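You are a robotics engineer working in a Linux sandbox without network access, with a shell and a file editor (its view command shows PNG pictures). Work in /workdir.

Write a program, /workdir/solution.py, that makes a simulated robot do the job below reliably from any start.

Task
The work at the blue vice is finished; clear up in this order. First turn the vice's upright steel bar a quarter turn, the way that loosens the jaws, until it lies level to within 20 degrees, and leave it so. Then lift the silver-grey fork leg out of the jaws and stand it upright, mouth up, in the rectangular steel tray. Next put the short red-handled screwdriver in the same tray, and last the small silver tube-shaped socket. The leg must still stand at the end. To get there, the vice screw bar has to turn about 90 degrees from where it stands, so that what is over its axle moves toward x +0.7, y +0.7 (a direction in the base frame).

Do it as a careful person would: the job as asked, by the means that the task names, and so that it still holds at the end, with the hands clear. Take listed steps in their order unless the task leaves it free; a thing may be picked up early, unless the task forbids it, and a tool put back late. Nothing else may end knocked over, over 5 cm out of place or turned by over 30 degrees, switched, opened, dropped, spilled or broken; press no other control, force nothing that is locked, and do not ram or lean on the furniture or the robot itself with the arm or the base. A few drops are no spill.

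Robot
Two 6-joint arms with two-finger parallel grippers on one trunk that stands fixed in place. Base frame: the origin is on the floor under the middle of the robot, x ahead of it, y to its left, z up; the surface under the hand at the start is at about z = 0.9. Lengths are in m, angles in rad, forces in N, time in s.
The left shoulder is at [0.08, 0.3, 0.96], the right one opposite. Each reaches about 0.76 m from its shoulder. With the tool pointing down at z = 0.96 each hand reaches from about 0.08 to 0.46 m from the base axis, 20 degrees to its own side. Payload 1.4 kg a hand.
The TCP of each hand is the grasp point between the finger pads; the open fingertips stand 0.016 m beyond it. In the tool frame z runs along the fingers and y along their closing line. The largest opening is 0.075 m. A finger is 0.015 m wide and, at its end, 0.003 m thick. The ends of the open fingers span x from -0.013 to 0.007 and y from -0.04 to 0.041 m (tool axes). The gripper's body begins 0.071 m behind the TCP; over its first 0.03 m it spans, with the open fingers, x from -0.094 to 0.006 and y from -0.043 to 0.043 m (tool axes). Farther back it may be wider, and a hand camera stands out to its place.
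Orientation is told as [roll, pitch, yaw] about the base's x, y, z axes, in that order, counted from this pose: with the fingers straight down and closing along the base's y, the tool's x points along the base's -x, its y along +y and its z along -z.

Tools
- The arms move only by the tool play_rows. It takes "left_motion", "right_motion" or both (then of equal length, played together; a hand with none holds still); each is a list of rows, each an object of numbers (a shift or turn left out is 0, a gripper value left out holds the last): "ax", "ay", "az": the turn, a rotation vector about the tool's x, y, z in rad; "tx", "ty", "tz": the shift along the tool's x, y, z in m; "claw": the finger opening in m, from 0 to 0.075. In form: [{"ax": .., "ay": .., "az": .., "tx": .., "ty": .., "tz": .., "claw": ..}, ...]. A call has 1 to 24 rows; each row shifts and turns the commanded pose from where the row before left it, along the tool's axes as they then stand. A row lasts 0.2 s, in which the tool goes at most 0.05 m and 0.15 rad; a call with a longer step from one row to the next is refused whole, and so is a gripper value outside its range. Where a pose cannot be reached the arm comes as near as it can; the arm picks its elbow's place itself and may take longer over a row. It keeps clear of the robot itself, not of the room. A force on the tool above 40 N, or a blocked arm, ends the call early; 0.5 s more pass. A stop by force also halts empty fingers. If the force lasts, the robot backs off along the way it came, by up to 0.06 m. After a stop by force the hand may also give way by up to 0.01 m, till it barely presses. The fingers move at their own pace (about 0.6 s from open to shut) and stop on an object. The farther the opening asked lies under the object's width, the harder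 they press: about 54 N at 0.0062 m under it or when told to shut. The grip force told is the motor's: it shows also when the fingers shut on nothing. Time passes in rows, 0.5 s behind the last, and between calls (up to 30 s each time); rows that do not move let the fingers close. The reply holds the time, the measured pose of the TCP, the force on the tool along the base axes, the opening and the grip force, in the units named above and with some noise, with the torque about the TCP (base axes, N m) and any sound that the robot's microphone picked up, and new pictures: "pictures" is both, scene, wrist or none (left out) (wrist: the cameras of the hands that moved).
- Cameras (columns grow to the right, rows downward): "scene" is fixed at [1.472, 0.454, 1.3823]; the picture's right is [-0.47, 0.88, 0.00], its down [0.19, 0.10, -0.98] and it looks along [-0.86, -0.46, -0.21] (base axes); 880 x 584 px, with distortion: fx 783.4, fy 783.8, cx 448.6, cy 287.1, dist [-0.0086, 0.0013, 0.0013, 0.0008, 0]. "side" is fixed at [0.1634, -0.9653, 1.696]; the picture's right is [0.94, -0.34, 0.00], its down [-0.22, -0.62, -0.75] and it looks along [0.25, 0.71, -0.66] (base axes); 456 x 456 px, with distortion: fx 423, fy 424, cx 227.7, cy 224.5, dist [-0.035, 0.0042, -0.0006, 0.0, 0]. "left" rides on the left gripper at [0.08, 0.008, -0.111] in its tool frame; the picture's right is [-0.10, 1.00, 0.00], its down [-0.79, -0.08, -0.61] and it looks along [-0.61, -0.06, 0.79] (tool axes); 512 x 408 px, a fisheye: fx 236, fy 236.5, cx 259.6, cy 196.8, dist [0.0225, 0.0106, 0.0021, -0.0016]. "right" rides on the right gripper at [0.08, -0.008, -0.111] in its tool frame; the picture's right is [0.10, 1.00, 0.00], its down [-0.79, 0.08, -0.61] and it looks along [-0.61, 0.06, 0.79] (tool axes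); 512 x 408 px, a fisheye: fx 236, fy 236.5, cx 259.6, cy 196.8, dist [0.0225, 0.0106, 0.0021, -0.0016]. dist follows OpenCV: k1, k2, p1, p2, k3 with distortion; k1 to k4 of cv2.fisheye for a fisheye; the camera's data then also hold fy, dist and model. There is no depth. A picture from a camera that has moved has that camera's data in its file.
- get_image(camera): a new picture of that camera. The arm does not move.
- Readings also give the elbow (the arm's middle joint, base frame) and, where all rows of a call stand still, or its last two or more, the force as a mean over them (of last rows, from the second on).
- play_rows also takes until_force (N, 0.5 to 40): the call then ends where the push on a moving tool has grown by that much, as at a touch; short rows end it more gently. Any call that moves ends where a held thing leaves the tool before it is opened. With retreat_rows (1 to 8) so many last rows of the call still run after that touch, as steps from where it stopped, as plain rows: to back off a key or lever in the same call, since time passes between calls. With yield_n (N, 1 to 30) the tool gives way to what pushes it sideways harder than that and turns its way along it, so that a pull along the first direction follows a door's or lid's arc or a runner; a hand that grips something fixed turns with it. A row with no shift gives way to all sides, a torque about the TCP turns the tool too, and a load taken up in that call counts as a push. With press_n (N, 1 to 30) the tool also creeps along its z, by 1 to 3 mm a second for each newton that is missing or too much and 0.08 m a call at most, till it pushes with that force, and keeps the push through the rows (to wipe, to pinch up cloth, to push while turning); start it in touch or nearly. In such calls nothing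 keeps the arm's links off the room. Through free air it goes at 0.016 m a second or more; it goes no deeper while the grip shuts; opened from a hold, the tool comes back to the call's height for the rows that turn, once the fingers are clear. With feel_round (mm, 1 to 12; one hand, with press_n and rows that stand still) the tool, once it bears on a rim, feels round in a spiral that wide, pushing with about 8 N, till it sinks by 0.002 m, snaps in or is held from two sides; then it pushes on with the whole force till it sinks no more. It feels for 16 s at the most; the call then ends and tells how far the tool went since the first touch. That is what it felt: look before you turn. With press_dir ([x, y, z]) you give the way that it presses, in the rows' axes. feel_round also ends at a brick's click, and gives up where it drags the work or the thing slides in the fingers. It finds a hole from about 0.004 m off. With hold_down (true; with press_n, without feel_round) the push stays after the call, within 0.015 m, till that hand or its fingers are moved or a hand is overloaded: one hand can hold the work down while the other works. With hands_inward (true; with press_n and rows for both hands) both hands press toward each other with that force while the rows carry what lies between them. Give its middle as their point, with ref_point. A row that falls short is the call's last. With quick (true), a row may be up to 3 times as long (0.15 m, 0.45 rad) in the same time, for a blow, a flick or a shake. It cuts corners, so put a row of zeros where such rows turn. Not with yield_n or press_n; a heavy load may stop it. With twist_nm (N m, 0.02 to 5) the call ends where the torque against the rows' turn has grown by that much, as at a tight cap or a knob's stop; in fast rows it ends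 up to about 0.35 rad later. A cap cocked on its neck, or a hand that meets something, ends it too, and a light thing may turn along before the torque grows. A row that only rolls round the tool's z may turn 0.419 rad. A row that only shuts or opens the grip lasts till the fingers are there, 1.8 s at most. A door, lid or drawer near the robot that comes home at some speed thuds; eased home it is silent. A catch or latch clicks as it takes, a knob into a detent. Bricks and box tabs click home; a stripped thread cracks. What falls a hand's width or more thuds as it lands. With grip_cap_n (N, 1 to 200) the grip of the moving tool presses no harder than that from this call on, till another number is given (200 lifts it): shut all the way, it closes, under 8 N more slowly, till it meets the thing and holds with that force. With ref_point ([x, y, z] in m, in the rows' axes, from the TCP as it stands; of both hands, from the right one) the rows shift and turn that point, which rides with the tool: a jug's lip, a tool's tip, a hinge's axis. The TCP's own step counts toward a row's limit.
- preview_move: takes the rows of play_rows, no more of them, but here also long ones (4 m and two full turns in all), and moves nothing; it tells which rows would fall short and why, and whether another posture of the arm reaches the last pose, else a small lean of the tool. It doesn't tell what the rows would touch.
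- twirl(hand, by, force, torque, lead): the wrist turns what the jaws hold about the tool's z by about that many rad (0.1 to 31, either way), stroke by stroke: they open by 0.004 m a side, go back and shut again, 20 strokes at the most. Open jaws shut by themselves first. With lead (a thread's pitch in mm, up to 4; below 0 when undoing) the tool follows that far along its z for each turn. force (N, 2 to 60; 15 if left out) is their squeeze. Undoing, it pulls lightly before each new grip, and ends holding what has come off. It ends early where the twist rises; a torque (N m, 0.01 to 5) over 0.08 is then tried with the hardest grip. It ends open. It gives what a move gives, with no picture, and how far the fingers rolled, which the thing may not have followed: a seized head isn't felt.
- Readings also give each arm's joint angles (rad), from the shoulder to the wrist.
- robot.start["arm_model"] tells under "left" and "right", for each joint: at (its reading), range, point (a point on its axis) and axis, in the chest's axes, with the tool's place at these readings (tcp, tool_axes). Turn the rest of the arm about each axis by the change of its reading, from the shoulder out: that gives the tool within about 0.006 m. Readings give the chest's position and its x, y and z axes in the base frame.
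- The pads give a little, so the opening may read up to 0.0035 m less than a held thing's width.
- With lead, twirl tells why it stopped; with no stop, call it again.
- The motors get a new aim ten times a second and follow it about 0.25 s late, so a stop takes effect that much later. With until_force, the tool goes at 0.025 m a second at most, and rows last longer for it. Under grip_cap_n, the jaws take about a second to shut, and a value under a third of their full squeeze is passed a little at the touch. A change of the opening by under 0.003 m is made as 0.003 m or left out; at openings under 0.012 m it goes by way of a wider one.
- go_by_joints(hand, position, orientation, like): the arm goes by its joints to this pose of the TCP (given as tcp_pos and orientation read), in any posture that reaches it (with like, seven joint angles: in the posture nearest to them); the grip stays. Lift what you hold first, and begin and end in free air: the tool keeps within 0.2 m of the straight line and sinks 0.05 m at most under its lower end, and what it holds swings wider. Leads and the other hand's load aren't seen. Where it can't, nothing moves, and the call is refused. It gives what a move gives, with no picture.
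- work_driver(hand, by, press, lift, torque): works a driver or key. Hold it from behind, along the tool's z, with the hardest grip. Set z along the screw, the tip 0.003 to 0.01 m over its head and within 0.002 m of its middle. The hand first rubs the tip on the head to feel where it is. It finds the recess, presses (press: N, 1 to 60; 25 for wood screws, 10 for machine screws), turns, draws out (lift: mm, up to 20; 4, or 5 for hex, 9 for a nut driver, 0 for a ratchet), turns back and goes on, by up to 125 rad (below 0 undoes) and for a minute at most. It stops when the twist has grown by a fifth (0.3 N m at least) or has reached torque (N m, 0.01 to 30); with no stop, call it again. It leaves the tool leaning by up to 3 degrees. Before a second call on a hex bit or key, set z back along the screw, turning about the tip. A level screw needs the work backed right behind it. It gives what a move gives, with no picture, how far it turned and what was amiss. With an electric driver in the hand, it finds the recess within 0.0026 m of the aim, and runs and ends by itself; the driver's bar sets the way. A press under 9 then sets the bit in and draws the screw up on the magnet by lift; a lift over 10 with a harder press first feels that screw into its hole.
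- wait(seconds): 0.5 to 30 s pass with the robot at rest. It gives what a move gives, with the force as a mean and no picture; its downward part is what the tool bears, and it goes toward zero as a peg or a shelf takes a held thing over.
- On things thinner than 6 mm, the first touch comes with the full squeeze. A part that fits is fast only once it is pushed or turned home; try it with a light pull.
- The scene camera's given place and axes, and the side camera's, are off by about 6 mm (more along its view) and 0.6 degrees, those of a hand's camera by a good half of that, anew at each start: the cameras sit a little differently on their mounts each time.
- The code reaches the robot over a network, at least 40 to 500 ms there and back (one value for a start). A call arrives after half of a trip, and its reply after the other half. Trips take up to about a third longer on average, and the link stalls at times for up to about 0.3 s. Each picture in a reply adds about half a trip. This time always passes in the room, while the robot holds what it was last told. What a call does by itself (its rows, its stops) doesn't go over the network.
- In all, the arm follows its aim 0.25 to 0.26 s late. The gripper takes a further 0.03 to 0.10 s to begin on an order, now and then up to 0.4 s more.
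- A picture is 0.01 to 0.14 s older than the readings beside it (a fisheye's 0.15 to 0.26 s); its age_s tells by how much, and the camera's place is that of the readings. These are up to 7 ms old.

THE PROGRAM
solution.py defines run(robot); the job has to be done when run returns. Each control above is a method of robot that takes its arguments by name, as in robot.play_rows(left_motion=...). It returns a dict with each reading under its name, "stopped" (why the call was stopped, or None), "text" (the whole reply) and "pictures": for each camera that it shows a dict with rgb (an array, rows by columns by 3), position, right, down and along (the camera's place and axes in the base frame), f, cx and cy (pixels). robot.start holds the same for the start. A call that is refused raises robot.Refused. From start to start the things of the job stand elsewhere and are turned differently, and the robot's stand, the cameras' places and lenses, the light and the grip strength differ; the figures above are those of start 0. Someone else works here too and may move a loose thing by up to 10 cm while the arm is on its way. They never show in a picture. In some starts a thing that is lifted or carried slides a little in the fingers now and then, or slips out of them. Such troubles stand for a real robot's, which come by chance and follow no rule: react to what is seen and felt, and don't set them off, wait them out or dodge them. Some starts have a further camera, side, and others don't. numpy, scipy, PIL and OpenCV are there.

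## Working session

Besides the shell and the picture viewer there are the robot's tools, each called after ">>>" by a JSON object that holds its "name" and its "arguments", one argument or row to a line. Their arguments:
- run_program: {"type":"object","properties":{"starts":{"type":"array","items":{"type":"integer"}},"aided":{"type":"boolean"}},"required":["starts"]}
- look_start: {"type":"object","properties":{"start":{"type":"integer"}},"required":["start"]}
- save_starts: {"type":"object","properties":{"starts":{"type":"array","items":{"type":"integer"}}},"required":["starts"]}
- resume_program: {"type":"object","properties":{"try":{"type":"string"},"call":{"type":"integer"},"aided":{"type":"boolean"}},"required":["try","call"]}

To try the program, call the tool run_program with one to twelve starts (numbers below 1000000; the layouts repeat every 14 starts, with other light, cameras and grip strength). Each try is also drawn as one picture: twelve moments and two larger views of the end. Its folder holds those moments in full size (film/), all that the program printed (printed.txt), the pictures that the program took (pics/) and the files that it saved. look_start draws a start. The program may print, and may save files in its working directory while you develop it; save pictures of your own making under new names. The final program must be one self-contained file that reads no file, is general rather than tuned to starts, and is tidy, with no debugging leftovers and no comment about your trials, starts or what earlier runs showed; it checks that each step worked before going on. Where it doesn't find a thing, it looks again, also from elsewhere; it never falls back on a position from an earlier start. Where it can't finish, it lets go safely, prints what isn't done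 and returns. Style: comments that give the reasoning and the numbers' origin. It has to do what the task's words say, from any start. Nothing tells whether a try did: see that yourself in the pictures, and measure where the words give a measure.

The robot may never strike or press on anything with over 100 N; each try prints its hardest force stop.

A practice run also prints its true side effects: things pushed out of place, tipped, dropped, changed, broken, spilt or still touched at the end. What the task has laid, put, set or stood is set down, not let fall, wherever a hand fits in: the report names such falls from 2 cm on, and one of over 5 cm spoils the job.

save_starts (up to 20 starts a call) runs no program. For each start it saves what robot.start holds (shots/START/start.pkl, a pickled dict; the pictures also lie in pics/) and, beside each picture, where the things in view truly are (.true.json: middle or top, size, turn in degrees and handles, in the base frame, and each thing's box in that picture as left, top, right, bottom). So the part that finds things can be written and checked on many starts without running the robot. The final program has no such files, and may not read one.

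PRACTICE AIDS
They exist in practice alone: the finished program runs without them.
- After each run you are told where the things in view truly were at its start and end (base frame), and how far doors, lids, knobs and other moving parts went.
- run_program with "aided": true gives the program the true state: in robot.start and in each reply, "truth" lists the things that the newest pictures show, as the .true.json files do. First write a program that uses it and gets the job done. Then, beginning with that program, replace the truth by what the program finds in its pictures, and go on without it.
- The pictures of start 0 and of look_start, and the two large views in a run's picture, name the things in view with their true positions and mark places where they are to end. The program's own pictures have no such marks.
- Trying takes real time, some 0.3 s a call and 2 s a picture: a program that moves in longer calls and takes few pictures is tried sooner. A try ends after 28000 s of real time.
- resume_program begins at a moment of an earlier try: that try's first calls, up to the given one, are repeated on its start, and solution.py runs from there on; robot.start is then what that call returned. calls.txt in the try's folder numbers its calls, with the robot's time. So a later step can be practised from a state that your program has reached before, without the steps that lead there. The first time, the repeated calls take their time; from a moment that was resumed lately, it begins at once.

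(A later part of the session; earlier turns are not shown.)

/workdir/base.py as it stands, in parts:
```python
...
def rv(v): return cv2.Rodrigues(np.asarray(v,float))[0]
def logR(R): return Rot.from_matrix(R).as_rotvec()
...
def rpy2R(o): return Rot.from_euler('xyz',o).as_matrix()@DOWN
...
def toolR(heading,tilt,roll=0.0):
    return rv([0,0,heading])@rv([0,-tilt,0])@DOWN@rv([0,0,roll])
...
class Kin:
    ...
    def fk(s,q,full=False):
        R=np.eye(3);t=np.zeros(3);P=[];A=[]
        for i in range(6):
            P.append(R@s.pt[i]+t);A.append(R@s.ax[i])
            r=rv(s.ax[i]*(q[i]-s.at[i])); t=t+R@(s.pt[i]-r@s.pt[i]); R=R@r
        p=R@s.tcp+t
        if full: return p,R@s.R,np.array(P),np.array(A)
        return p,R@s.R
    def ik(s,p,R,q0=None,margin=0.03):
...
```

View /workdir/tmp/a.png

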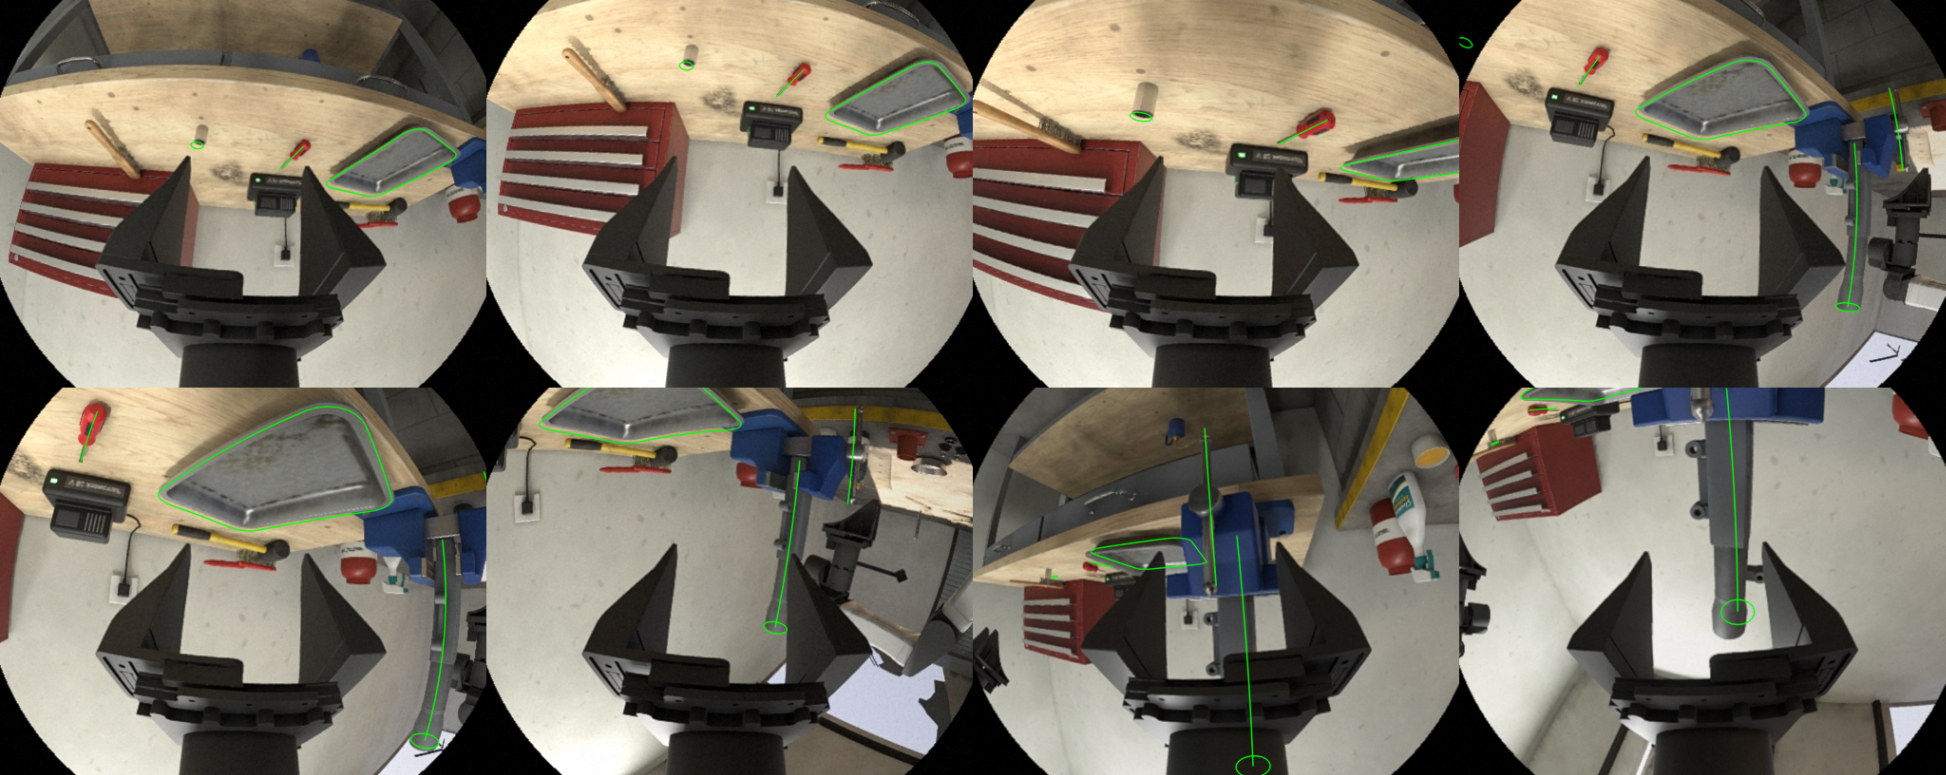

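```bash
cd /workdir; cat > motion0.py <<'E'
LOG=[]
d2r=np.radians
class Arm:
    def __init__(s,robot,side):
        s.robot,s.side=robot,side; s.k=Kin(robot.start,side); s.read(robot.start); s.sync()
    def read(s,r):
        s.r=r; s.p=np.array(r[s.side+'_tcp_pos']); s.R=rpy2R(r[s.side+'_orientation']); s.q=np.array(r[s.side+'_joint angles'])[J]
        s.F=np.array(r[s.side+'_force']); s.w=r[s.side+'_grip_width']
    def sync(s): s.cp,s.cR=s.p.copy(),s.R.copy()
    def reach(s,p,R): return s.k.ik(np.array(p,float),R,s.q,0.05)[1]<1e-3
    def path(s,p,R,step,turn,joint=False):
        p=np.array(p,float); w=logR(s.cR.T@R)
        n=int(max(1,np.ceil(np.linalg.norm(p-s.cp)/step),np.ceil(np.linalg.norm(w)/turn)))
        P=[(s.cp+(p-s.cp)*i/n,s.cR@rv(w*i/n)) for i in range(1,n+1)]
        q=s.q; ok=not joint
        for a,b in P:
            q,e=s.k.ik(a,b,q,0.0); ok&=e<1e-3
        if ok: return P
        q0=s.k.ik(s.cp,s.cR,s.q,0.0)[0]; q1=s.k.ik(p,R,q,0.02)[0]; n=int(n*1.6)+1
        return [s.k.fk(q0+(q1-q0)*i/n) for i in range(1,n+1)]
    def play(s,P,claw=None,tag='',**kw):
        for i in range(0,len(P),24):
            rows=[]
            for p,R in P[i:i+24]:
                t=s.cR.T@(p-s.cp);w=logR(s.cR.T@R)
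                rows.append(dict(zip(('tx','ty','tz','ax','ay','az'),map(float,np.r_[t,w]))))
                if claw is not None: rows[-1]['claw']=float(claw)
                s.cp,s.cR=p,R
            r=s.robot.play_rows(**{s.side+'_motion':rows},**kw); s.read(r)
            short=any('out of reach' in k for k in r)
            if tag: print(tag,s.side,'t',r['time'],'p',s.p,'err',((s.p-s.cp)*1000).round(1),np.degrees(logR(s.R@s.cR.T)).round(1),'F',s.F,'M',r[s.side+'_moment'],'w',s.w,r[s.side+'_finger_force'],r['stopped'] or '','SHORT' if short else '',[(k,v) for k,v in r.items() if 'sound' in k or 'hear' in k] or '')
            if r['stopped'] or short: s.sync(); break
        return r
    def move(s,p,R=None,step=0.035,turn=0.12,**kw):
        return s.play(s.path(p,s.cR if R is None else R,step,turn),**kw)
    def look(s,cam=None,tag=''):
        cam=cam or s.side
        r=s.robot.get_image(camera=cam)
        LOG.append(dict(tag=tag,cam=cam,pic=r['pictures'][cam],truth=r.get('truth'),read={k:v for k,v in s.r.items() if k not in('pictures','truth')}))
        return r
def truthd(l): return {t['name']:t for t in l if 'top' not in t}
E
cat > exp2.py <<'E'
def run(robot):
    st=robot.start; th=truthd(st['truth']); rng=np.random.default_rng(int(st['pictures']['scene']['f']*10))
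    L,Rr=Arm(robot,'left'),Arm(robot,'right')
    leg=np.array(th['fork leg']['centre']); yaw=d2r(th['fork leg']['yaw']); V=rv([0,0,yaw]); o=np.r_[leg[:2],0.9]
    for a in (L,Rr):
        if a.p[2]<1.0:
            a.move([0.25,a.p[1]+(0.04 if a.p[1]>0.35 else 0),0.9],tag='back'); a.move([0.25,a.p[1],1.0],tag='up')
        a.move([0.22,a.p[1],1.10],toolR(0,d2r(30)),tag='home')
    def clear(a,p,R):
        q,e=a.k.ik(p,R,a.q,0.08)
        if e>1e-3: return False
        for pp,RR in a.path(p,R,0.035,0.12):
            q,e=a.k.ik(pp,RR,a.q); _,_,P,_=a.k.fk(q,True)
            pts=np.r_[np.linspace(P[2],P[3],6),np.linspace(P[3],pp,6),[pp+RR@[0.08,0,-0.111]],[P[4]]]
            if np.hypot(*(pts[:,:2]-leg[:2]).T).min()<0.11: return False
            loc=(pts-o)@V
            if (loc[:,2]<0.07).any() or ((np.abs(loc[:,1])<0.13)&(np.abs(loc[:,0])<0.17)&(loc[:,2]<0.18)).any(): return False
            if (loc[:,0]>0.27).any() or (loc[:,1]<-0.72).any(): return False
        return True
    for a in (Rr,L):
        n=0
        for tries in range(3000):
            if a is Rr:
                p=o+V@[rng.uniform(-0.15,0.24),rng.uniform(-0.7,-0.15),rng.uniform(0.08,0.28)]; h=yaw+rng.uniform(-0.6,0.9)
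            else:
                p=o+V@[rng.uniform(-0.25,0.2),rng.uniform(-0.35,0.05),rng.uniform(0.12,0.28)]; h=yaw+rng.uniform(-1.2,0.1)
            R=toolR(h,d2r(rng.uniform(15,70)),rng.uniform(-0.5,0.5))
            if not clear(a,p,R): continue
            a.move(p,R,tag='look'); a.look(); n+=1
            if n==14: break
        if a is Rr: a.move([0.22,-0.4,1.10],toolR(-0.3,d2r(30)),tag='home')
    pickle.dump((st,LOG),open('log.pkl','wb'))
E
cat base.py motion0.py exp2.py > solution.py
```

```text
(no output)
```

>>> {"name": "run_program", "arguments": {
  "starts": [1,3,0,9,12,6],
  "aided": true
}}

```text
start 1: the program ran to its end; ended at 83 s after 63 calls; force stops 0; side effects: none; picture: runs/003_start1/film.png
truly, at the start (base frame, m): vice screw bar middle [0.389, 0.27, 0.946], turned to 2250.0 degrees (shut 0.0, open 200.0); fork leg middle [0.481, 0.27, 1.124], turned 0.0 degrees; small steel tray top [0.64, 0.041, 0.904], turned 75.0 degrees; red screwdriver middle [0.674, -0.192, 0.912], turned -13.0 degrees; small steel tray middle [0.64, 0.041, 0.916], turned 75.0 degrees; 16 mm socket middle [0.62, -0.381, 0.916], turned 118.0 degrees; vice jaw middle [0.464, 0.27, 0.97], slid to 0.0375 (shut 0.0, open 0.08); oil bottle cap middle [0.46, 0.68, 0.935], turned -20.0 degrees; fork oil bottle middle [0.46, 0.68, 0.845], turned -20.0 degrees; new oil seal middle [0.17, 0.63, 0.755], turned 0.0 degrees; open grease tub middle [0.58, 0.68, 0.768], turned 0.0 degrees; new oil seal middle [0.12, 0.63, 0.755], turned 0.0 degrees; dust seal middle [0.175, 0.69, 0.756], turned 0.0 degrees; dust seal middle [0.12, 0.69, 0.756], turned 0.0 degrees; fork cap bolt middle [0.17, 0.745, 0.761], turned 0.0 degrees; left workbench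 drawer middle [0.695, -0.021, 0.778], slid to 0.0 (shut 0.0, open 0.415)
truly, at the end (base frame, m): vice screw bar middle [0.389, 0.27, 0.946], turned to 2250.0 degrees (shut 0.0, open 200.0); fork leg middle [0.481, 0.27, 1.124], turned 0.0 degrees; small steel tray top [0.64, 0.041, 0.904], turned 75.0 degrees; red screwdriver middle [0.674, -0.192, 0.912], turned -13.0 degrees; small steel tray middle [0.64, 0.041, 0.916], turned 75.0 degrees; 16 mm socket middle [0.62, -0.381, 0.916], turned 118.0 degrees; vice jaw middle [0.464, 0.27, 0.97], slid to 0.0375 (shut 0.0, open 0.08)
truly, parts that move: vice screw bar turns from 0 (shut) to 200 (open) degrees: 2250 at the start, 2250 to 2250 on the way, 2250 at the end; vice jaw slides from 0 (shut) to 80 (open) mm: 37.5 at the start, 37.5 to 37.5 on the way, 37.5 at the end; left workbench drawer slides from 0 (shut) to 415 (open) mm: 0 at the start, 0 to 0 on the way, 0 at the end; spare battery release key turns from 0 (shut) to 12 (open) degrees: -0 at the start, -0 to -0 on the way, -0 at the end
0751 0.0   
look right t 40.4 p [ 0.3544 -0.019   1.0442] err [-2.3 -1.9 -0.8] [-0.4  0.4  0.3] F [-0.8 -1.7  0.7] M [-0.08, 0.1, 0.09] w 0.0751 0.1   
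look right t 43.5 p [ 0.6687 -0.246   1.0853] err [-1.3  3.4  3.9] [-0.2 -0.3  0.8] F [-12.   -2.5  -5.8] M [0.02, -0.13, 0.02] w 0.0751 0.1   
look right t 45.2 p [ 0.6236 -0.1566  1.0618] err [-0.2 -1.6  4.9] [ 0.2 -0.9 -0.3] F [-11.3  -3.8  -5.8] M [0.05, -0.12, -0.08] w 0.0751 0.0   
home right t 48.7 p [ 0.2224 -0.4004  1.0989] err [ 2.4 -0.4 -1.1] [-0.3  0.4 -0.4] F [ 0.6  1.3 -3.2] M [-0.08, -0.02, -0.07] w 0.0751 0.1   
look left t 52.1 p [0.4693 0.0412 1.112 ] err [-0.5  3.   0.6] [0.  0.  0.4] F [ 3.2 -0.5  2. ] M [0.07, 0.09, 0.03] w 0.0751 0.1   
look left t 55.1 p [0.4272 0.1126 1.109 ] err [-2.6 -1.   2. ] [-0.2 -0.4 -0.9] F [ 1.  -0.9  1. ] M [-0.01, 0.03, -0.08] w 0.0751 0.1   
look left t 58.4 p [ 0.4636 -0.0719  1.1254] err [-0.2  5.9  0.8] [ 0.  -0.   0.4] F [-7.2  4.7 -3.8] M [0.06, 0.06, 0.09] w 0.0751 0.0   
look left t 61.2 p [0.2355 0.1657 1.0286] err [ 2.1 -0.9  3. ] [-0.1 -0.4 -0.1] F [ 0.9 -2.5  2.9] M [-0.01, -0.07, 0.04] w 0.0751 0.1   
look left t 63.1 p [0.3283 0.2965 1.1088] err [ 1.  -1.4 -0.6] [-0.1  0.  -0.3] F [-2.7 -3.1 -5. ] M [0.03, -0.06, 0.04] w 0.0751 0.1   
look left t 65.4 p [0.4557 0.0625 1.0777] err [-0.3  2.   2.2] [-0.3 -0.2  0. ] F [-8.5  2.8 -6.6] M [-0.02, -0.05, 0.05] w 0.0751 0.0   
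look left t 68.7 p [ 0.4533 -0.0763  1.0627] err [-1.7  1.1  1.3] [-0.5 -0.3 -0.6] F [-2.6  7.2 -4.3] M [-0.06, 0.01, -0.1] w 0.0751 0.0   
look left t 71.5 p [0.2868 0.0645 1.1478] err [ 0.7 -0.6 -4.9] [ 0.1  0.2 -0.2] F [-3.4 -0.4 -5. ] M [-0.06, -0.08, 0.06] w 0.0751 0.1   
look left t 73.6 p [0.2433 0.2897 1.1092] err [-0.8  1.7  0.7] [ 0.4 -0.4 -0.8] F [-0.1  0.1  2.7] M [0.05, -0.03, 0.08] w 0.0751 0.0   
look left t 76.0 p [0.3318 0.0603 1.0716] err [0.7 3.6 0.7] [-0.1 -0.3 -0.2] F [-4.4  6.1 -6.6] M [-0.05, -0.06, -0.02] w 0.0751 0.0   
look left t 77.8 p [0.4707 0.0467 1.0719] err [-3.8 -0.5  2.7] [ 0.   0.1 -0.9] F [ 1.7 -1.3  2.3] M [-0.02, 0.11, -0.04] w 0.0751 0.1   
look left t 79.7 p [0.358  0.0849 1.0587] err [-0.9 -0.4 -0.7] [ 0.3  0.3 -0.1] F [ 4.8 -3.2  3.4] M [0.08, 0.1, 0.11] w 0.0751 0.1   
look left t 81.7 p [0.3676 0.2833 1.1442] err [ 0.5 -1.6 -3.4] [ 0.2 -0.  -0.6] F [ 0.6  1.2 -2.9] M [0.0, -0.09, -0.05] w 0.0751 0.0   
look left t 83.4 p [0.269  0.1764 1.129 ] err [1.  1.5 1.1] [-0.7 -0.3 -0.4] F [3.4 2.  0.4] M [-0.11, 0.03, -0.09] w 0.0751 0.1

start 3: the program ran to its end; ended at 83 s after 63 calls; force stops 0; side effects: none; picture: runs/003_start3/film.png
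truly, at the start (base frame, m): vice screw bar middle [0.439, 0.22, 0.946], turned to 2250.0 degrees (shut 0.0, open 200.0); fork leg middle [0.531, 0.22, 1.124], turned 0.0 degrees; small steel tray top [0.683, -0.034, 0.904], turned 172.0 degrees; red screwdriver middle [0.694, -0.403, 0.912], turned -67.0 degrees; small steel tray middle [0.683, -0.034, 0.916], turned 172.0 degrees; 16 mm socket middle [0.668, -0.238, 0.916], turned 26.0 degrees; vice jaw middle [0.514, 0.22, 0.97], slid to 0.0375 (shut 0.0, open 0.08); new oil seal middle [0.22, 0.58, 0.755], turned 0.0 degrees; new oil seal middle [0.17, 0.58, 0.755], turned 0.0 degrees; dust seal middle [0.225, 0.64, 0.756], turned 0.0 degrees; dust seal middle [0.17, 0.64, 0.756], turned 0.0 degrees; oil bottle cap middle [0.51, 0.63, 0.935], turned -20.0 degrees; fork oil bottle middle [0.51, 0.63, 0.845], turned -20.0 degrees; fork cap bolt middle [0.22, 0.695, 0.761], turned 0.0 degrees; left workbench drawer middle [0.745, -0.071, 0.778], slid to 0.0 (shut 0.0, open 0.415); fork cap bolt middle [0.17, 0.695, 0.761], turned 0.0 degrees
truly, at the end (base frame, m): vice screw bar middle [0.439, 0.22, 0.946], turned to 2250.0 degrees (shut 0.0, open 200.0); fork leg middle [0.531, 0.22, 1.124], turned 0.0 degrees; small steel tray top [0.683, -0.034, 0.904], turned 172.0 degrees; red screwdriver middle [0.694, -0.403, 0.912], turned -67.0 degrees; small steel tray middle [0.683, -0.034, 0.916], turned 172.0 degrees; 16 mm socket middle [0.668, -0.238, 0.916], turned 26.0 degrees; vice jaw middle [0.514, 0.22, 0.97], slid to 0.0375 (shut 0.0, open 0.08)
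truly, parts that move: vice screw bar turns from 0 (shut) to 200 (open) degrees: 2250 at the start, 2250 to 2250 on the way, 2250 at the end; vice jaw slides from 0 (shut) to 80 (open) mm: 37.5 at the start, 37.5 to 37.5 on the way, 37.5 at the end; left workbench drawer slides from 0 (shut) to 415 (open) mm: 0 at the start, 0 to 0 on the way, 0 at the end; spare battery release key turns from 0 (shut) to 12 (open) degrees: -0 at the start, -0 to -0 on the way, -0 at the end
.11] w 0.0749 0.2   
look right t 37.1 p [ 0.4846 -0.394   1.1157] err [ 2.1 -1.  -1.8] [ 0.4  0.4 -0.1] F [4.8 0.  2.3] M [0.03, 0.04, -0.06] w 0.0749 0.0   
look right t 40.0 p [ 0.6139 -0.3535  1.0412] err [-1.6 -1.5  3.3] [ 0.1 -0.8  0.2] F [-9.6 -1.1 -3.1] M [-0.01, -0.08, 0.1] w 0.0749 0.1   
look right t 43.5 p [ 0.6779 -0.0862  1.028 ] err [ 0.7 -3.3  3.6] [ 0.  -0.5 -0.6] F [-14.1  -2.9  -5.2] M [0.05, -0.12, -0.08] w 0.0749 0.2   
home right t 47.8 p [ 0.2205 -0.4006  1.0956] err [ 0.5 -0.6 -4.4] [ 0.1  0.2 -0.1] F [ 1.6  2.1 -3.3] M [-0.09, -0.06, -0.08] w 0.0749 0.0   
look left t 50.1 p [0.3723 0.0803 1.0681] err [-1.1  4.3  0.8] [0.2 0.3 0.7] F [-1.4  3.2 -1.3] M [0.09, 0.08, 0.0] w 0.0749 0.0   
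look left t 52.4 p [0.2861 0.2074 1.1285] err [ 1.4  0.4 -2.9] [ 0.5  0.1 -0.3] F [-0.6 -2.1 -2.6] M [0.04, -0.12, 0.03] w 0.0749 0.0   
look left t 55.1 p [0.4505 0.0081 1.0592] err [0.2 2.7 1.3] [-0.3 -0.3  0.3] F [-6.8  5.2 -6.3] M [-0.11, -0.09, 0.08] w 0.0749 0.0   
look left t 57.1 p [ 0.3943 -0.0162  1.1321] err [ 0.9 -1.  -3.5] [ 0.5  0.4 -0.3] F [ 4.5 -4.9  5. ] M [0.07, 0.1, -0.01] w 0.0749 0.1   
look left t 59.4 p [ 0.5964 -0.0966  1.0549] err [-3.3 -0.9  6.1] [-0.4 -0.1  0.2] F [-4.5  2.5 -1.4] M [-0.03, 0.04, 0.03] w 0.0749 0.1   
look left t 62.1 p [ 0.2921 -0.0817  1.0904] err [ 1.6 -1.2 -7.2] [ 0.8  0.3 -0.1] F [-3.1  5.6 -6. ] M [-0.03, -0.06, 0.0] w 0.0749 0.2   
look left t 64.8 p [0.4043 0.188  1.1103] err [-0.8  1.5  1.6] [-0.  -0.4  0. ] F [ 1.2 -0.4  0.9] M [0.06, 0.04, 0.07] w 0.0749 0.0   
look left t 67.8 p [ 0.368  -0.0229  1.1632] err [ 0.1  3.5 -0.7] [0.3 0.4 0.5] F [ 3.7 -2.3  5.4] M [0.08, 0.09, 0.05] w 0.0749 0.0   
look left t 70.7 p [0.2898 0.2656 1.0502] err [-1.4 -0.5 -2.1] [0.2 0.8 0.1] F [-1.8 -4.1 -3.7] M [0.12, 0.1, 0.02] w 0.0749 0.1   
look left t 72.7 p [0.3311 0.0918 1.0345] err [-2.8  2.3 -4.6] [ 0.3  0.4 -0.2] F [-2.9  4.9 -4.6] M [0.03, -0.06, -0.09] w 0.0749 0.0   
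look left t 75.4 p [ 0.5343 -0.1141  1.0794] err [-0.7  3.   2.2] [ 0.2  0.2 -0. ] F [-6.3  6.5 -3.1] M [0.01, -0.03, 0.01] w 0.0749 0.1   
look left t 78.5 p [0.3576 0.1436 1.1313] err [ 2.9  0.3 -5.3] [0.4 0.7 0. ] F [-2.9 -1.8 -5.5] M [0.02, -0.05, 0.07] w 0.0749 0.1   
look left t 80.5 p [0.3641 0.0762 1.0292] err [ 1.1 -0.2 -0. ] [ 0.1  0.4 -0.2] F [ 5.2 -2.3  2.3] M [0.05, 0.12, 0.01] w 0.0749 0.0   
look left t 82.5 p [0.4204 0.0408 1.1227] err [-0.4  2.5  0.4] [-0.  -0.4 -0.3] F [-3.8  5.6 -4.9] M [-0.04, 0.0, -0.08] w 0.0749 0.1

start 0: the program ran to its end; ended at 82 s after 59 calls; force stops 0; side effects: none; picture: runs/003_start0/film.png
truly, at the start (base frame, m): vice screw bar middle [0.502, -0.049, 0.946], turned to 2250.0 degrees (shut 0.0, open 200.0); fork leg middle [0.566, -0.114, 1.124], turned -45.0 degrees; small steel tray top [0.518, -0.366, 0.904], turned 83.0 degrees; red screwdriver middle [0.394, -0.617, 0.912], turned -89.0 degrees; small steel tray middle [0.518, -0.366, 0.916], turned 83.0 degrees; 16 mm socket middle [0.31, -0.533, 0.916], turned -96.0 degrees; spare battery middle [0.495, -0.707, 0.97], turned -135.0 degrees; spare battery release key middle [0.457, -0.745, 0.959], turned to -0.0 degrees (shut 0.0, open 12.0); battery charger middle [0.495, -0.707, 0.926], turned -135.0 degrees; left workbench drawer middle [0.512, -0.471, 0.778], slid to 0.0 (shut 0.0, open 0.415); new oil seal middle [0.566, 0.396, 0.755], turned -45.0 degrees; new oil seal middle [0.601, 0.361, 0.755], turned -45.0 degrees; dust seal middle [0.608, 0.438, 0.756], turned -45.0 degrees
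truly, at the end (base frame, m): vice screw bar middle [0.502, -0.049, 0.946], turned to 2250.0 degrees (shut 0.0, open 200.0); fork leg middle [0.566, -0.114, 1.124], turned -45.0 degrees; small steel tray top [0.518, -0.366, 0.904], turned 83.0 degrees; red screwdriver middle [0.394, -0.617, 0.912], turned -89.0 degrees; small steel tray middle [0.518, -0.366, 0.916], turned 83.0 degrees; 16 mm socket middle [0.31, -0.533, 0.916], turned -96.0 degrees; vice jaw middle [0.554, -0.102, 0.97], slid to 0.0375 (shut 0.0, open 0.08); spare battery middle [0.495, -0.707, 0.97], turned -135.0 degrees; left workbench drawer middle [0.512, -0.471, 0.778], slid to 0.0 (shut 0.0, open 0.415); spare battery release key middle [0.457, -0.745, 0.959], turned to -0.0 degrees (shut 0.0, open 12.0)
truly, parts that move: vice screw bar turns from 0 (shut) to 200 (open) degrees: 2250 at the start, 2250 to 2250 on the way, 2250 at the end; spare battery release key turns from 0 (shut) to 12 (open) degrees: -0 at the start, -0 to -0 on the way, -0 at the end; left workbench drawer slides from 0 (shut) to 415 (open) mm: 0 at the start, 0 to 0 on the way, 0 at the end; vice jaw slides from 0 (shut) to 80 (open) mm: 37.5 at the start, 37.5 to 37.5 on the way, 37.5 at the end; bottom tool chest drawer slides from 0 (shut) to 215 (open) mm: 0 at the start, 0 to 0 on the way, 0 at the end; third tool chest drawer slides from 0 (shut) to 215 (open) mm: 0 at the start, 0 to 0 on the way, 0 at the end; second tool chest drawer slides from 0 (shut) to 215 (open) mm: 0 at the start, 0 to 0 on the way, 0 at the end; top tool chest drawer slides from 0 (shut) to 215 (open) mm: 0 at the start, 0 to 0 on the way, 0 at the end
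0.0749 0.1   
look right t 35.6 p [ 0.262  -0.317   1.1075] err [ 2.7  0.5 -3.2] [0.1 0.6 0.5] F [ 0.7 -4.2 -4.6] M [0.07, -0.06, 0.07] w 0.0749 0.0   
look right t 38.2 p [ 0.1046 -0.4817  1.1152] err [ 0.2  0.1 -0.4] [ 0.3 -0.   0.2] F [-1.  -0.2  0.7] M [0.05, -0.03, 0.04] w 0.0749 0.0   
look right t 40.1 p [ 0.1786 -0.4757  1.0521] err [ 0.7 -0.8 -0.2] [ 0.  -0.2  0.3] F [-1.7 -1.  -0.3] M [-0.01, -0.1, 0.05] w 0.0749 0.1   
home right t 42.9 p [ 0.2189 -0.4007  1.0981] err [-1.1 -0.7 -1.9] [-0.1  0.1 -0.3] F [-1.3 -0.2 -3.3] M [-0.02, -0.02, -0.05] w 0.0749 0.1   
look left t 46.6 p [ 0.2665 -0.1747  1.0599] err [0.9 1.1 7.1] [-0.5 -0.2  0.6] F [-5.7  8.6 -6. ] M [-0.06, -0.05, 0.09] w 0.0749 0.0   
look left t 48.9 p [ 0.4378 -0.1346  1.0952] err [-2.3  0.2  0.1] [-0.   0.2  0.3] F [ 2.2 -3.8  3.6] M [0.09, 0.07, 0.09] w 0.0749 0.1   
look left t 51.2 p [0.3922 0.0587 1.1552] err [-1.2 -0.6 -1.8] [0.3 0.3 0.1] F [ 4.9 -2.3  4.9] M [0.07, 0.04, -0.06] w 0.0749 0.0   
look left t 53.7 p [ 0.3749 -0.0827  1.1456] err [2.1 2.6 5.1] [-0.5 -0.8 -0. ] F [1.6 0.1 0.9] M [-0.03, -0.04, -0.04] w 0.0749 0.1   
look left t 57.2 p [ 0.2675 -0.0779  1.0668] err [ 3.   0.3 -3.8] [0.6 0.6 0.8] F [-0.1  0.1 -0.3] M [0.02, -0.01, 0.12] w 0.0749 0.0   
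look left t 60.3 p [ 0.3945 -0.0367  1.0344] err [-2.2 -1.4  2.6] [-0.4 -0.1 -1. ] F [0.8 0.2 0.7] M [0.02, -0.02, -0.08] w 0.0749 0.1   
look left t 63.2 p [ 0.2737 -0.0615  1.1039] err [ 1.5 -0.7 -4.1] [1.  0.5 0.1] F [ 4.9 -5.7  3.6] M [0.1, -0.03, 0.12] w 0.0749 0.2   
look left t 65.3 p [0.3993 0.0093 1.0382] err [-2.7 -2.6  2.8] [-0.5  0.3  0. ] F [-8.6  3.7 -6.2] M [-0.09, 0.05, 0.02] w 0.0749 0.0   
look left t 67.8 p [0.3712 0.0397 1.1059] err [ 2.  -0.8 -3.3] [ 0.6  0.4 -0.1] F [-3.6  0.1 -2.9] M [0.11, -0.09, 0.09] w 0.0749 0.0   
look left t 71.4 p [ 0.2413 -0.1594  1.1687] err [0.7 1.  2.7] [-0.6 -0.  -0.3] F [-3.   9.4 -8.1] M [-0.06, -0.05, -0.07] w 0.0749 0.0   
look left t 74.4 p [ 0.27   -0.1046  1.0374] err [-0.9 -0.  -3.2] [0.4 0.4 0.1] F [ 1.9 -5.4  1.7] M [0.12, 0.05, 0.05] w 0.0749 0.0   
look left t 76.6 p [ 0.3848 -0.0453  1.1021] err [-1.   0.4 -1.3] [-0.1  0.   0.1] F [-7.1  3.6 -5.9] M [-0.06, -0.06, 0.09] w 0.0749 0.1   
look left t 79.2 p [ 0.2963 -0.0697  1.0231] err [1.2 0.3 0.8] [-0.5  0.1 -0.3] F [-1.1  2.1 -0.6] M [-0.06, 0.03, -0.08] w 0.0749 0.0   
look left t 81.4 p [ 0.2688 -0.0808  1.1268] err [ 0.8 -0.7 -1.8] [0.3 0.8 0. ] F [ 2.2 -4.5  4. ] M [0.05, 0.08, -0.01] w 0.0749 0.1

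start 9: the program ran to its end; ended at 97 s after 63 calls; force stops 0; side effects: none; picture: runs/003_start9/film.png
truly, at the start (base frame, m): vice screw bar middle [0.339, 0.27, 0.946], turned to 2250.0 degrees (shut 0.0, open 200.0); fork leg middle [0.431, 0.27, 1.124], turned 0.0 degrees; small steel tray top [0.55, 0.001, 0.904], turned 93.0 degrees; red screwdriver middle [0.629, -0.224, 0.912], turned 33.0 degrees; small steel tray middle [0.55, 0.001, 0.916], turned 93.0 degrees; 16 mm socket middle [0.479, -0.231, 0.916], turned -51.0 degrees; vice jaw middle [0.414, 0.27, 0.97], slid to 0.0375 (shut 0.0, open 0.08); oil bottle cap middle [0.41, 0.68, 0.935], turned -20.0 degrees; fork oil bottle middle [0.41, 0.68, 0.845], turned -20.0 degrees; open grease tub middle [0.53, 0.68, 0.768], turned 0.0 degrees; new oil seal middle [0.12, 0.63, 0.755], turned 0.0 degrees; degreaser bottle trigger middle [0.643, 0.68, 0.975], turned to -0.0 degrees (shut 0.0, open 20.0); dust seal middle [0.125, 0.69, 0.756], turned 0.0 degrees; new oil seal middle [0.07, 0.63, 0.755], turned 0.0 degrees; degreaser bottle middle [0.68, 0.68, 0.885], turned 0.0 degrees; dust seal middle [0.07, 0.69, 0.756], turned 0.0 degrees
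truly, at the end (base frame, m): vice screw bar middle [0.339, 0.27, 0.946], turned to 2250.0 degrees (shut 0.0, open 200.0); fork leg middle [0.431, 0.27, 1.124], turned 0.0 degrees; small steel tray top [0.55, 0.001, 0.904], turned 93.0 degrees; red screwdriver middle [0.629, -0.224, 0.912], turned 33.0 degrees; small steel tray middle [0.55, 0.001, 0.916], turned 93.0 degrees; 16 mm socket middle [0.479, -0.231, 0.916], turned -51.0 degrees; left workbench drawer middle [0.645, -0.021, 0.778], slid to 0.0 (shut 0.0, open 0.415); vice jaw middle [0.414, 0.27, 0.97], slid to 0.0375 (shut 0.0, open 0.08); spare battery middle [0.8, -0.2, 0.97], turned -90.0 degrees; battery charger middle [0.8, -0.2, 0.926], turned -90.0 degrees
truly, parts that move: vice screw bar turns from 0 (shut) to 200 (open) degrees: 2250 at the start, 2250 to 2250 on the way, 2250 at the end; vice jaw slides from 0 (shut) to 80 (open) mm: 37.5 at the start, 37.5 to 37.5 on the way, 37.5 at the end; degreaser bottle trigger turns from 0 (shut) to 20 (open) degrees: -0 at the start, -0 to -0 on the way, -0 at the end; left workbench drawer slides from 0 (shut) to 415 (open) mm: 0 at the start, 0 to 0 on the way, 0 at the end; spare battery release key turns from 0 (shut) to 12 (open) degrees: -0 at the start, -0 to -0 on the way, -0 at the end
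2.6] M [-0.05, -0.06, -0.02] w 0.075 0.0   
look right t 48.9 p [ 0.5497 -0.3205  1.0613] err [-3.7  0.2  1.8] [-0.1  0.1 -0.5] F [-9.4  2.9 -6.3] M [-0.07, 0.0, -0.07] w 0.075 0.1   
look right t 51.2 p [ 0.441  -0.2352  1.0063] err [ 1.8  1.9 -3.4] [0.1 0.7 0.6] F [5.3 0.9 2.5] M [-0.02, 0.07, 0.08] w 0.075 0.0   
look right t 54.8 p [ 0.4082 -0.3702  1.121 ] err [ 0.4  1.7 -2.4] [-0.   0.8  0.4] F [2.1 0.9 1. ] M [-0.03, 0.11, -0.07] w 0.075 0.0   
home right t 57.3 p [ 0.2188 -0.4006  1.098 ] err [-1.2 -0.6 -2. ] [ 0.5  0.1 -0.3] F [ 0.3  2.2 -1.2] M [0.0, 0.01, -0.09] w 0.075 0.1   
look left t 61.2 p [ 0.2259 -0.0455  1.0786] err [1.8 3.1 1.8] [ 0.  -0.4  0.2] F [-3.2  8.3 -7. ] M [-0.03, -0.09, 0.04] w 0.075 0.1   
look left t 63.4 p [0.3658 0.0313 1.0529] err [-0.3  2.4  2.7] [-0.2 -0.7  0.1] F [-4.1  2.9 -3.7] M [0.0, -0.08, 0.12] w 0.075 0.0   
look left t 65.3 p [0.3813 0.1232 1.0617] err [-0.1 -0.5 -0.8] [0.4 0.3 0.5] F [ 3.6 -2.9  4.5] M [0.07, 0.03, 0.06] w 0.075 0.1   
look left t 67.7 p [0.3394 0.0715 1.1265] err [ 1.1  1.2 -1.7] [ 0.2  0.4 -0.1] F [ 3.  -4.1  5.6] M [0.07, 0.09, 0.07] w 0.075 0.1   
look left t 70.6 p [ 0.2095 -0.0577  1.0248] err [2.8 2.1 1.2] [-0.1 -0.5  0.1] F [-1.7  9.5 -4.7] M [-0.08, -0.12, -0.01] w 0.075 0.0   
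look left t 73.2 p [0.3305 0.0694 1.1305] err [ 0.3 -2.  -3.7] [0.3 0.3 0.1] F [-2.   0.9 -4.2] M [-0.07, -0.06, 0.07] w 0.075 0.1   
look left t 75.6 p [0.4506 0.0804 1.0508] err [-2.4 -3.1 -0.5] [-0.4 -0.5 -0.6] F [-9.5  5.5 -6.6] M [-0.14, -0.06, -0.04] w 0.075 0.1   
look left t 79.2 p [ 0.3648 -0.0611  1.0577] err [ 1.5  1.6 -6.8] [0.8 0.4 0.6] F [-1.2  2.7 -2.2] M [-0.02, 0.02, 0.1] w 0.075 0.0   
look left t 82.2 p [0.4354 0.0877 1.0353] err [-1.5  1.1  0.9] [ 0.3 -0.6 -0.3] F [-0.1 -1.2 -0.1] M [0.09, -0.04, -0.03] w 0.075 0.1   
look left t 84.2 p [0.4338 0.1303 1.0557] err [ 1.7  0.2 -3.9] [ 0.4  0.8 -0.4] F [ 3.1 -0.1  0.4] M [-0.06, 0.01, -0.11] w 0.075 0.1   
look left t 86.6 p [ 0.492  -0.0325  1.0541] err [-0.5  1.   0.2] [-0.3  0.3 -0. ] F [ 0.3 -0.2  0.4] M [-0.02, 0.12, -0.07] w 0.075 0.0   
look left t 90.1 p [0.2851 0.2401 1.1251] err [ 1.9 -1.  -1.7] [ 0.4 -0.1  0.2] F [-1.9 -2.3 -4. ] M [0.1, -0.01, 0.1] w 0.075 0.0   
look left t 93.0 p [0.198  0.0025 1.0385] err [-1.   4.8 -3.8] [ 0.7  0.5 -0.1] F [ 0.1  4.4 -3. ] M [0.03, 0.08, -0.09] w 0.075 0.1   
look left t 96.0 p [ 0.4986 -0.0472  1.0746] err [-1.5  1.   4.5] [-0.1 -0.5  0.2] F [-8.5  4.6 -4. ] M [-0.01, 0.0, 0.1] w 0.075 0.2

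start 12: the program ran to its end; ended at 86 s after 63 calls; force stops 0; side effects: none; picture: runs/003_start12/film.png
truly, at the start (base frame, m): vice screw bar middle [0.439, 0.27, 0.946], turned to 2250.0 degrees (shut 0.0, open 200.0); fork leg middle [0.531, 0.27, 1.124], turned 0.0 degrees; small steel tray top [0.701, -0.038, 0.904], turned 6.0 degrees; red screwdriver middle [0.667, -0.275, 0.912], turned 107.0 degrees; small steel tray middle [0.701, -0.038, 0.916], turned 6.0 degrees; 16 mm socket middle [0.649, -0.403, 0.916], turned 110.0 degrees; vice jaw middle [0.514, 0.27, 0.97], slid to 0.0375 (shut 0.0, open 0.08); new oil seal middle [0.22, 0.63, 0.755], turned 0.0 degrees; oil bottle cap middle [0.51, 0.68, 0.935], turned -20.0 degrees; fork oil bottle middle [0.51, 0.68, 0.845], turned -20.0 degrees
truly, at the end (base frame, m): vice screw bar middle [0.439, 0.27, 0.946], turned to 2250.0 degrees (shut 0.0, open 200.0); fork leg middle [0.531, 0.27, 1.124], turned 0.0 degrees; small steel tray top [0.701, -0.038, 0.904], turned 6.0 degrees; red screwdriver middle [0.667, -0.275, 0.912], turned 107.0 degrees; small steel tray middle [0.701, -0.038, 0.916], turned 6.0 degrees; 16 mm socket middle [0.649, -0.403, 0.916], turned 110.0 degrees; vice jaw middle [0.514, 0.27, 0.97], slid to 0.0375 (shut 0.0, open 0.08)
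truly, parts that move: vice screw bar turns from 0 (shut) to 200 (open) degrees: 2250 at the start, 2250 to 2250 on the way, 2250 at the end; vice jaw slides from 0 (shut) to 80 (open) mm: 37.5 at the start, 37.5 to 37.5 on the way, 37.5 at the end; spare battery release key turns from 0 (shut) to 12 (open) degrees: -0 at the start, -0 to -0 on the way, -0 at the end; left workbench drawer slides from 0 (shut) to 415 (open) mm: 0 at the start, 0 to 0 on the way, 0 at the end
w 0.0749 0.1   
look right t 42.9 p [ 0.4793 -0.0404  1.1101] err [-0.2 -3.5  5.2] [ 0.2 -0.4 -0.6] F [-7.2 -4.4 -6.7] M [0.03, -0.12, -0.01] w 0.0749 0.0   
look right t 44.5 p [ 0.4419 -0.1031  1.0667] err [ 2.4 -1.4  1.3] [-0.7  0.   0.4] F [6.9 3.  4.8] M [-0.09, 0.03, -0.03] w 0.0749 0.0   
look right t 47.0 p [0.4462 0.0399 1.0389] err [-0.5 -2.1  2.3] [0.5 0.2 0.6] F [-3.3 -5.8 -2.2] M [-0.01, 0.1, 0.09] w 0.0749 0.0   
home right t 51.0 p [ 0.2193 -0.4026  1.0969] err [-0.7 -2.6 -3.1] [-0.4  0.3 -0.3] F [ 0.2  1.  -0.9] M [-0.11, -0.05, -0.03] w 0.0749 0.0   
look left t 52.7 p [0.3576 0.2315 1.1361] err [-3.1  1.8 -4.5] [0.1 0.2 0.8] F [-3.9  1.5 -7.6] M [0.0, -0.1, 0.14] w 0.0749 0.0   
look left t 54.9 p [0.3309 0.0571 1.1247] err [-2.4  0.6 -5.4] [ 0.9  0.8 -0.4] F [-2.5  3.9 -2.8] M [0.04, 0.11, -0.1] w 0.0749 0.0   
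look left t 57.9 p [0.6412 0.0786 1.0485] err [-5.9  6.  -2.2] [0.2 0.9 0.3] F [-11.2   5.3  -4.8] M [-0.01, 0.12, 0.11] w 0.0749 0.1   
look left t 60.6 p [ 0.4694 -0.008   1.105 ] err [  1.5  -2.5 -12.4] [ 0.7  0.8 -0.7] F [ 4.3 -3.5  3. ] M [-0.02, 0.0, -0.08] w 0.0749 0.0   
look left t 63.2 p [0.606  0.088  1.0869] err [-2.2  1.8 -5.4] [0.4 1.1 0.5] F [-4.5  1.7 -2.2] M [-0.01, 0.01, 0.09] w 0.0749 0.0   
look left t 65.8 p [ 0.428  -0.0112  1.0504] err [ 1.4 -3.1 -4.8] [ 0.3  0.5 -0.5] F [ 3.1 -4.4  1.3] M [0.04, 0.06, -0.12] w 0.0749 0.0   
look left t 68.9 p [0.4755 0.1037 1.0819] err [-2.6 -0.8 -1.8] [-0.4 -0.2  0.3] F [-4.3  1.3 -4.4] M [-0.03, -0.05, 0.1] w 0.0749 0.1   
look left t 70.7 p [0.5344 0.0583 1.1417] err [-1.8 -0.2  0.9] [ 0.  -0.2 -0.4] F [-10.    5.8  -8.7] M [-0.04, -0.12, -0.04] w 0.0749 0.1   
look left t 73.2 p [0.358  0.1402 1.0389] err [ 4.3  0.9 -1. ] [ 0.  -0.2  0.5] F [ 6.4 -1.1  3.2] M [-0.03, 0.08, 0.02] w 0.0749 0.1   
look left t 76.1 p [0.4116 0.0535 1.1534] err [-0.9  1.7 -2.2] [ 0.5  0.5 -0.4] F [ 0.2 -0.8  1.1] M [0.09, 0.1, -0.06] w 0.0749 0.0   
look left t 78.3 p [ 0.461  -0.031   1.0736] err [-1.9  1.1  2.6] [ 0.3 -0.5 -0.1] F [ 0.4 -1.2  1.1] M [0.11, 0.01, -0.01] w 0.0749 0.1   
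look left t 80.8 p [0.3931 0.0181 1.094 ] err [ 2.4 -3.8 -6.7] [0.3 0.3 0.3] F [-1.7  3.  -4.7] M [-0.11, -0.06, 0.08] w 0.0749 0.2   
look left t 83.2 p [0.3109 0.0469 1.1105] err [ 1.8 -4.3 -0.7] [ 0.3  0.3 -0.1] F [ 0.9 -2.8  2.8] M [0.03, 0.1, -0.09] w 0.0749 0.1   
look left t 85.6 p [ 0.3232 -0.0132  1.1202] err [-0.1 -1.8 -2.7] [ 0.9 -0.1 -0.2] F [ 0.6 -0.3 -1.6] M [0.06, -0.05, -0.05] w 0.0749 0.0

start 6: the program ran to its end; ended at 80 s after 63 calls; force stops 0; side effects: none; picture: runs/003_start6/film.png
truly, at the start (base frame, m): vice screw bar middle [0.389, 0.27, 0.946], turned to 2250.0 degrees (shut 0.0, open 200.0); fork leg middle [0.481, 0.27, 1.124], turned 0.0 degrees; small steel tray top [0.625, 0.085, 0.904], turned -81.0 degrees; red screwdriver middle [0.623, -0.208, 0.912], turned 136.0 degrees; small steel tray middle [0.625, 0.085, 0.916], turned -81.0 degrees; 16 mm socket middle [0.54, -0.272, 0.916], turned 105.0 degrees; vice jaw middle [0.464, 0.27, 0.97], slid to 0.0375 (shut 0.0, open 0.08); oil bottle cap middle [0.46, 0.68, 0.935], turned -20.0 degrees; fork oil bottle middle [0.46, 0.68, 0.845], turned -20.0 degrees; new oil seal middle [0.17, 0.63, 0.755], turned 0.0 degrees; open grease tub middle [0.58, 0.68, 0.768], turned 0.0 degrees; new oil seal middle [0.12, 0.63, 0.755], turned 0.0 degrees; dust seal middle [0.175, 0.69, 0.756], turned 0.0 degrees; dust seal middle [0.12, 0.69, 0.756], turned 0.0 degrees; fork cap bolt middle [0.17, 0.745, 0.761], turned 0.0 degrees; left workbench drawer middle [0.695, -0.021, 0.778], slid to 0.0 (shut 0.0, open 0.415)
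truly, at the end (base frame, m): vice screw bar middle [0.389, 0.27, 0.946], turned to 2250.0 degrees (shut 0.0, open 200.0); fork leg middle [0.481, 0.27, 1.124], turned 0.0 degrees; small steel tray top [0.625, 0.085, 0.904], turned -81.0 degrees; red screwdriver middle [0.623, -0.208, 0.912], turned 136.0 degrees; small steel tray middle [0.625, 0.085, 0.916], turned -81.0 degrees; 16 mm socket middle [0.54, -0.272, 0.916], turned 105.0 degrees; vice jaw middle [0.464, 0.27, 0.97], slid to 0.0375 (shut 0.0, open 0.08)
truly, parts that move: vice screw bar turns from 0 (shut) to 200 (open) degrees: 2250 at the start, 2250 to 2250 on the way, 2250 at the end; vice jaw slides from 0 (shut) to 80 (open) mm: 37.5 at the start, 37.5 to 37.5 on the way, 37.5 at the end; left workbench drawer slides from 0 (shut) to 415 (open) mm: 0 at the start, 0 to 0 on the way, 0 at the end; spare battery release key turns from 0 (shut) to 12 (open) degrees: -0 at the start, -0 to -0 on the way, -0 at the end; right workbench drawer slides from 0 (shut) to 415 (open) mm: 0 at the start, 0 to 0 on the way, 0 at the end
12, 0.05] w 0.0749 0.0   
look right t 40.9 p [ 0.3603 -0.1609  0.9883] err [ 2.2 -0.1  1.1] [ 0.3 -0.5 -0.1] F [ 0.4 -2.8 -1.8] M [0.06, -0.03, 0.09] w 0.0749 0.1   
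look right t 43.2 p [ 0.5239 -0.2202  1.1039] err [-2.2  1.2  1.3] [ 0.8 -0.5  0.3] F [-8.1 -2.  -5.2] M [0.08, -0.05, -0.03] w 0.0749 0.0   
look right t 45.1 p [ 0.5839 -0.3451  1.1463] err [-1.7  0.2  4.1] [ 0.1 -0.6 -0.4] F [2.6 0.9 4.9] M [0.02, 0.09, -0.08] w 0.0749 0.0   
home right t 48.2 p [ 0.2217 -0.4013  1.1001] err [ 1.7 -1.3  0.1] [-0.3  0.1 -0.5] F [3.3 1.5 2. ] M [-0.07, -0.02, -0.12] w 0.0749 0.1   
look left t 51.0 p [0.286  0.1722 1.1456] err [-1.1  3.3  0.3] [-0.1 -0.   0.5] F [2.2 2.4 4. ] M [0.09, 0.17, -0.03] w 0.0749 0.0   
look left t 53.5 p [0.3201 0.0724 1.0315] err [ 1.4  0.9 -0.1] [-0.1 -0.4  0.1] F [-4.5  4.5 -4.7] M [-0.09, -0.05, -0.08] w 0.0749 0.1   
look left t 55.6 p [ 0.2626 -0.0176  1.0499] err [-0.2  3.2 -4.8] [0.8 0.9 0.4] F [ 2.7 -2.3  1.3] M [0.03, 0.11, -0.05] w 0.0749 0.0   
look left t 58.1 p [0.3101 0.1066 1.0751] err [-0.7 -0.6 -0.9] [-0.3  0.  -0.4] F [-0.2 -1.   0.4] M [0.04, -0.02, -0.02] w 0.0749 0.0   
look left t 60.4 p [0.3918 0.0765 1.0189] err [-0.  -0.3 -2.2] [0.5 0.3 0.3] F [-0.9 -1.   0.2] M [0.01, 0.03, 0.1] w 0.0749 0.1   
look left t 63.1 p [0.3223 0.0647 1.0418] err [ 0.5  2.1 -1.2] [-0.   0.2  0.1] F [-0.1  0.3  0.5] M [0.03, 0.11, -0.08] w 0.0749 0.1   
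look left t 64.8 p [0.3    0.0957 1.0999] err [ 0.1 -0.3  0.7] [-0.1 -0.8 -0.2] F [-2.3  1.1 -2.7] M [0.01, -0.06, -0.02] w 0.0749 0.2   
look left t 66.9 p [0.4495 0.0114 1.0431] err [-0.6  0.4  4.6] [-0.4 -0.4  0.3] F [-2.9  1.8  1. ] M [0.03, 0.08, 0.04] w 0.0749 0.1   
look left t 69.1 p [0.3681 0.0677 1.1244] err [-0.1  0.8  0.4] [ 0.2 -0.3  0.3] F [-2.3 -0.7 -2.3] M [0.04, -0.11, 0.09] w 0.0749 0.0   
look left t 70.8 p [0.4005 0.1533 1.1242] err [ 3.2 -0.3 -3.5] [0.2 0.5 0.2] F [-0.2 -1.6  0.7] M [0.05, -0.03, 0.09] w 0.0749 0.1   
look left t 72.7 p [0.4136 0.058  1.1204] err [ 0.2  1.3 -1. ] [-0.1  0.1 -0.1] F [-1.9  3.2 -3.7] M [-0.03, 0.01, -0.1] w 0.0749 0.0   
look left t 74.8 p [ 0.2706 -0.0765  1.1146] err [1.4 0.3 0.6] [-0.4  0.6  0.1] F [ 0.1 -1.8  3. ] M [0.0, 0.11, -0.03] w 0.0749 0.0   
look left t 77.2 p [ 0.4907 -0.0669  1.1333] err [-0.8  2.3  2.2] [-0.4 -0.3  0.3] F [-7.6  5.3 -5.9] M [0.02, -0.05, 0.09] w 0.0749 0.0   
look left t 80.1 p [0.2393 0.1191 1.1543] err [ 1.8 -2.4 -3.6] [ 0.3  0.5 -0.4] F [ 1.4  2.  -4.2] M [-0.08, 0.02, -0.05] w 0.0749 0.0
```

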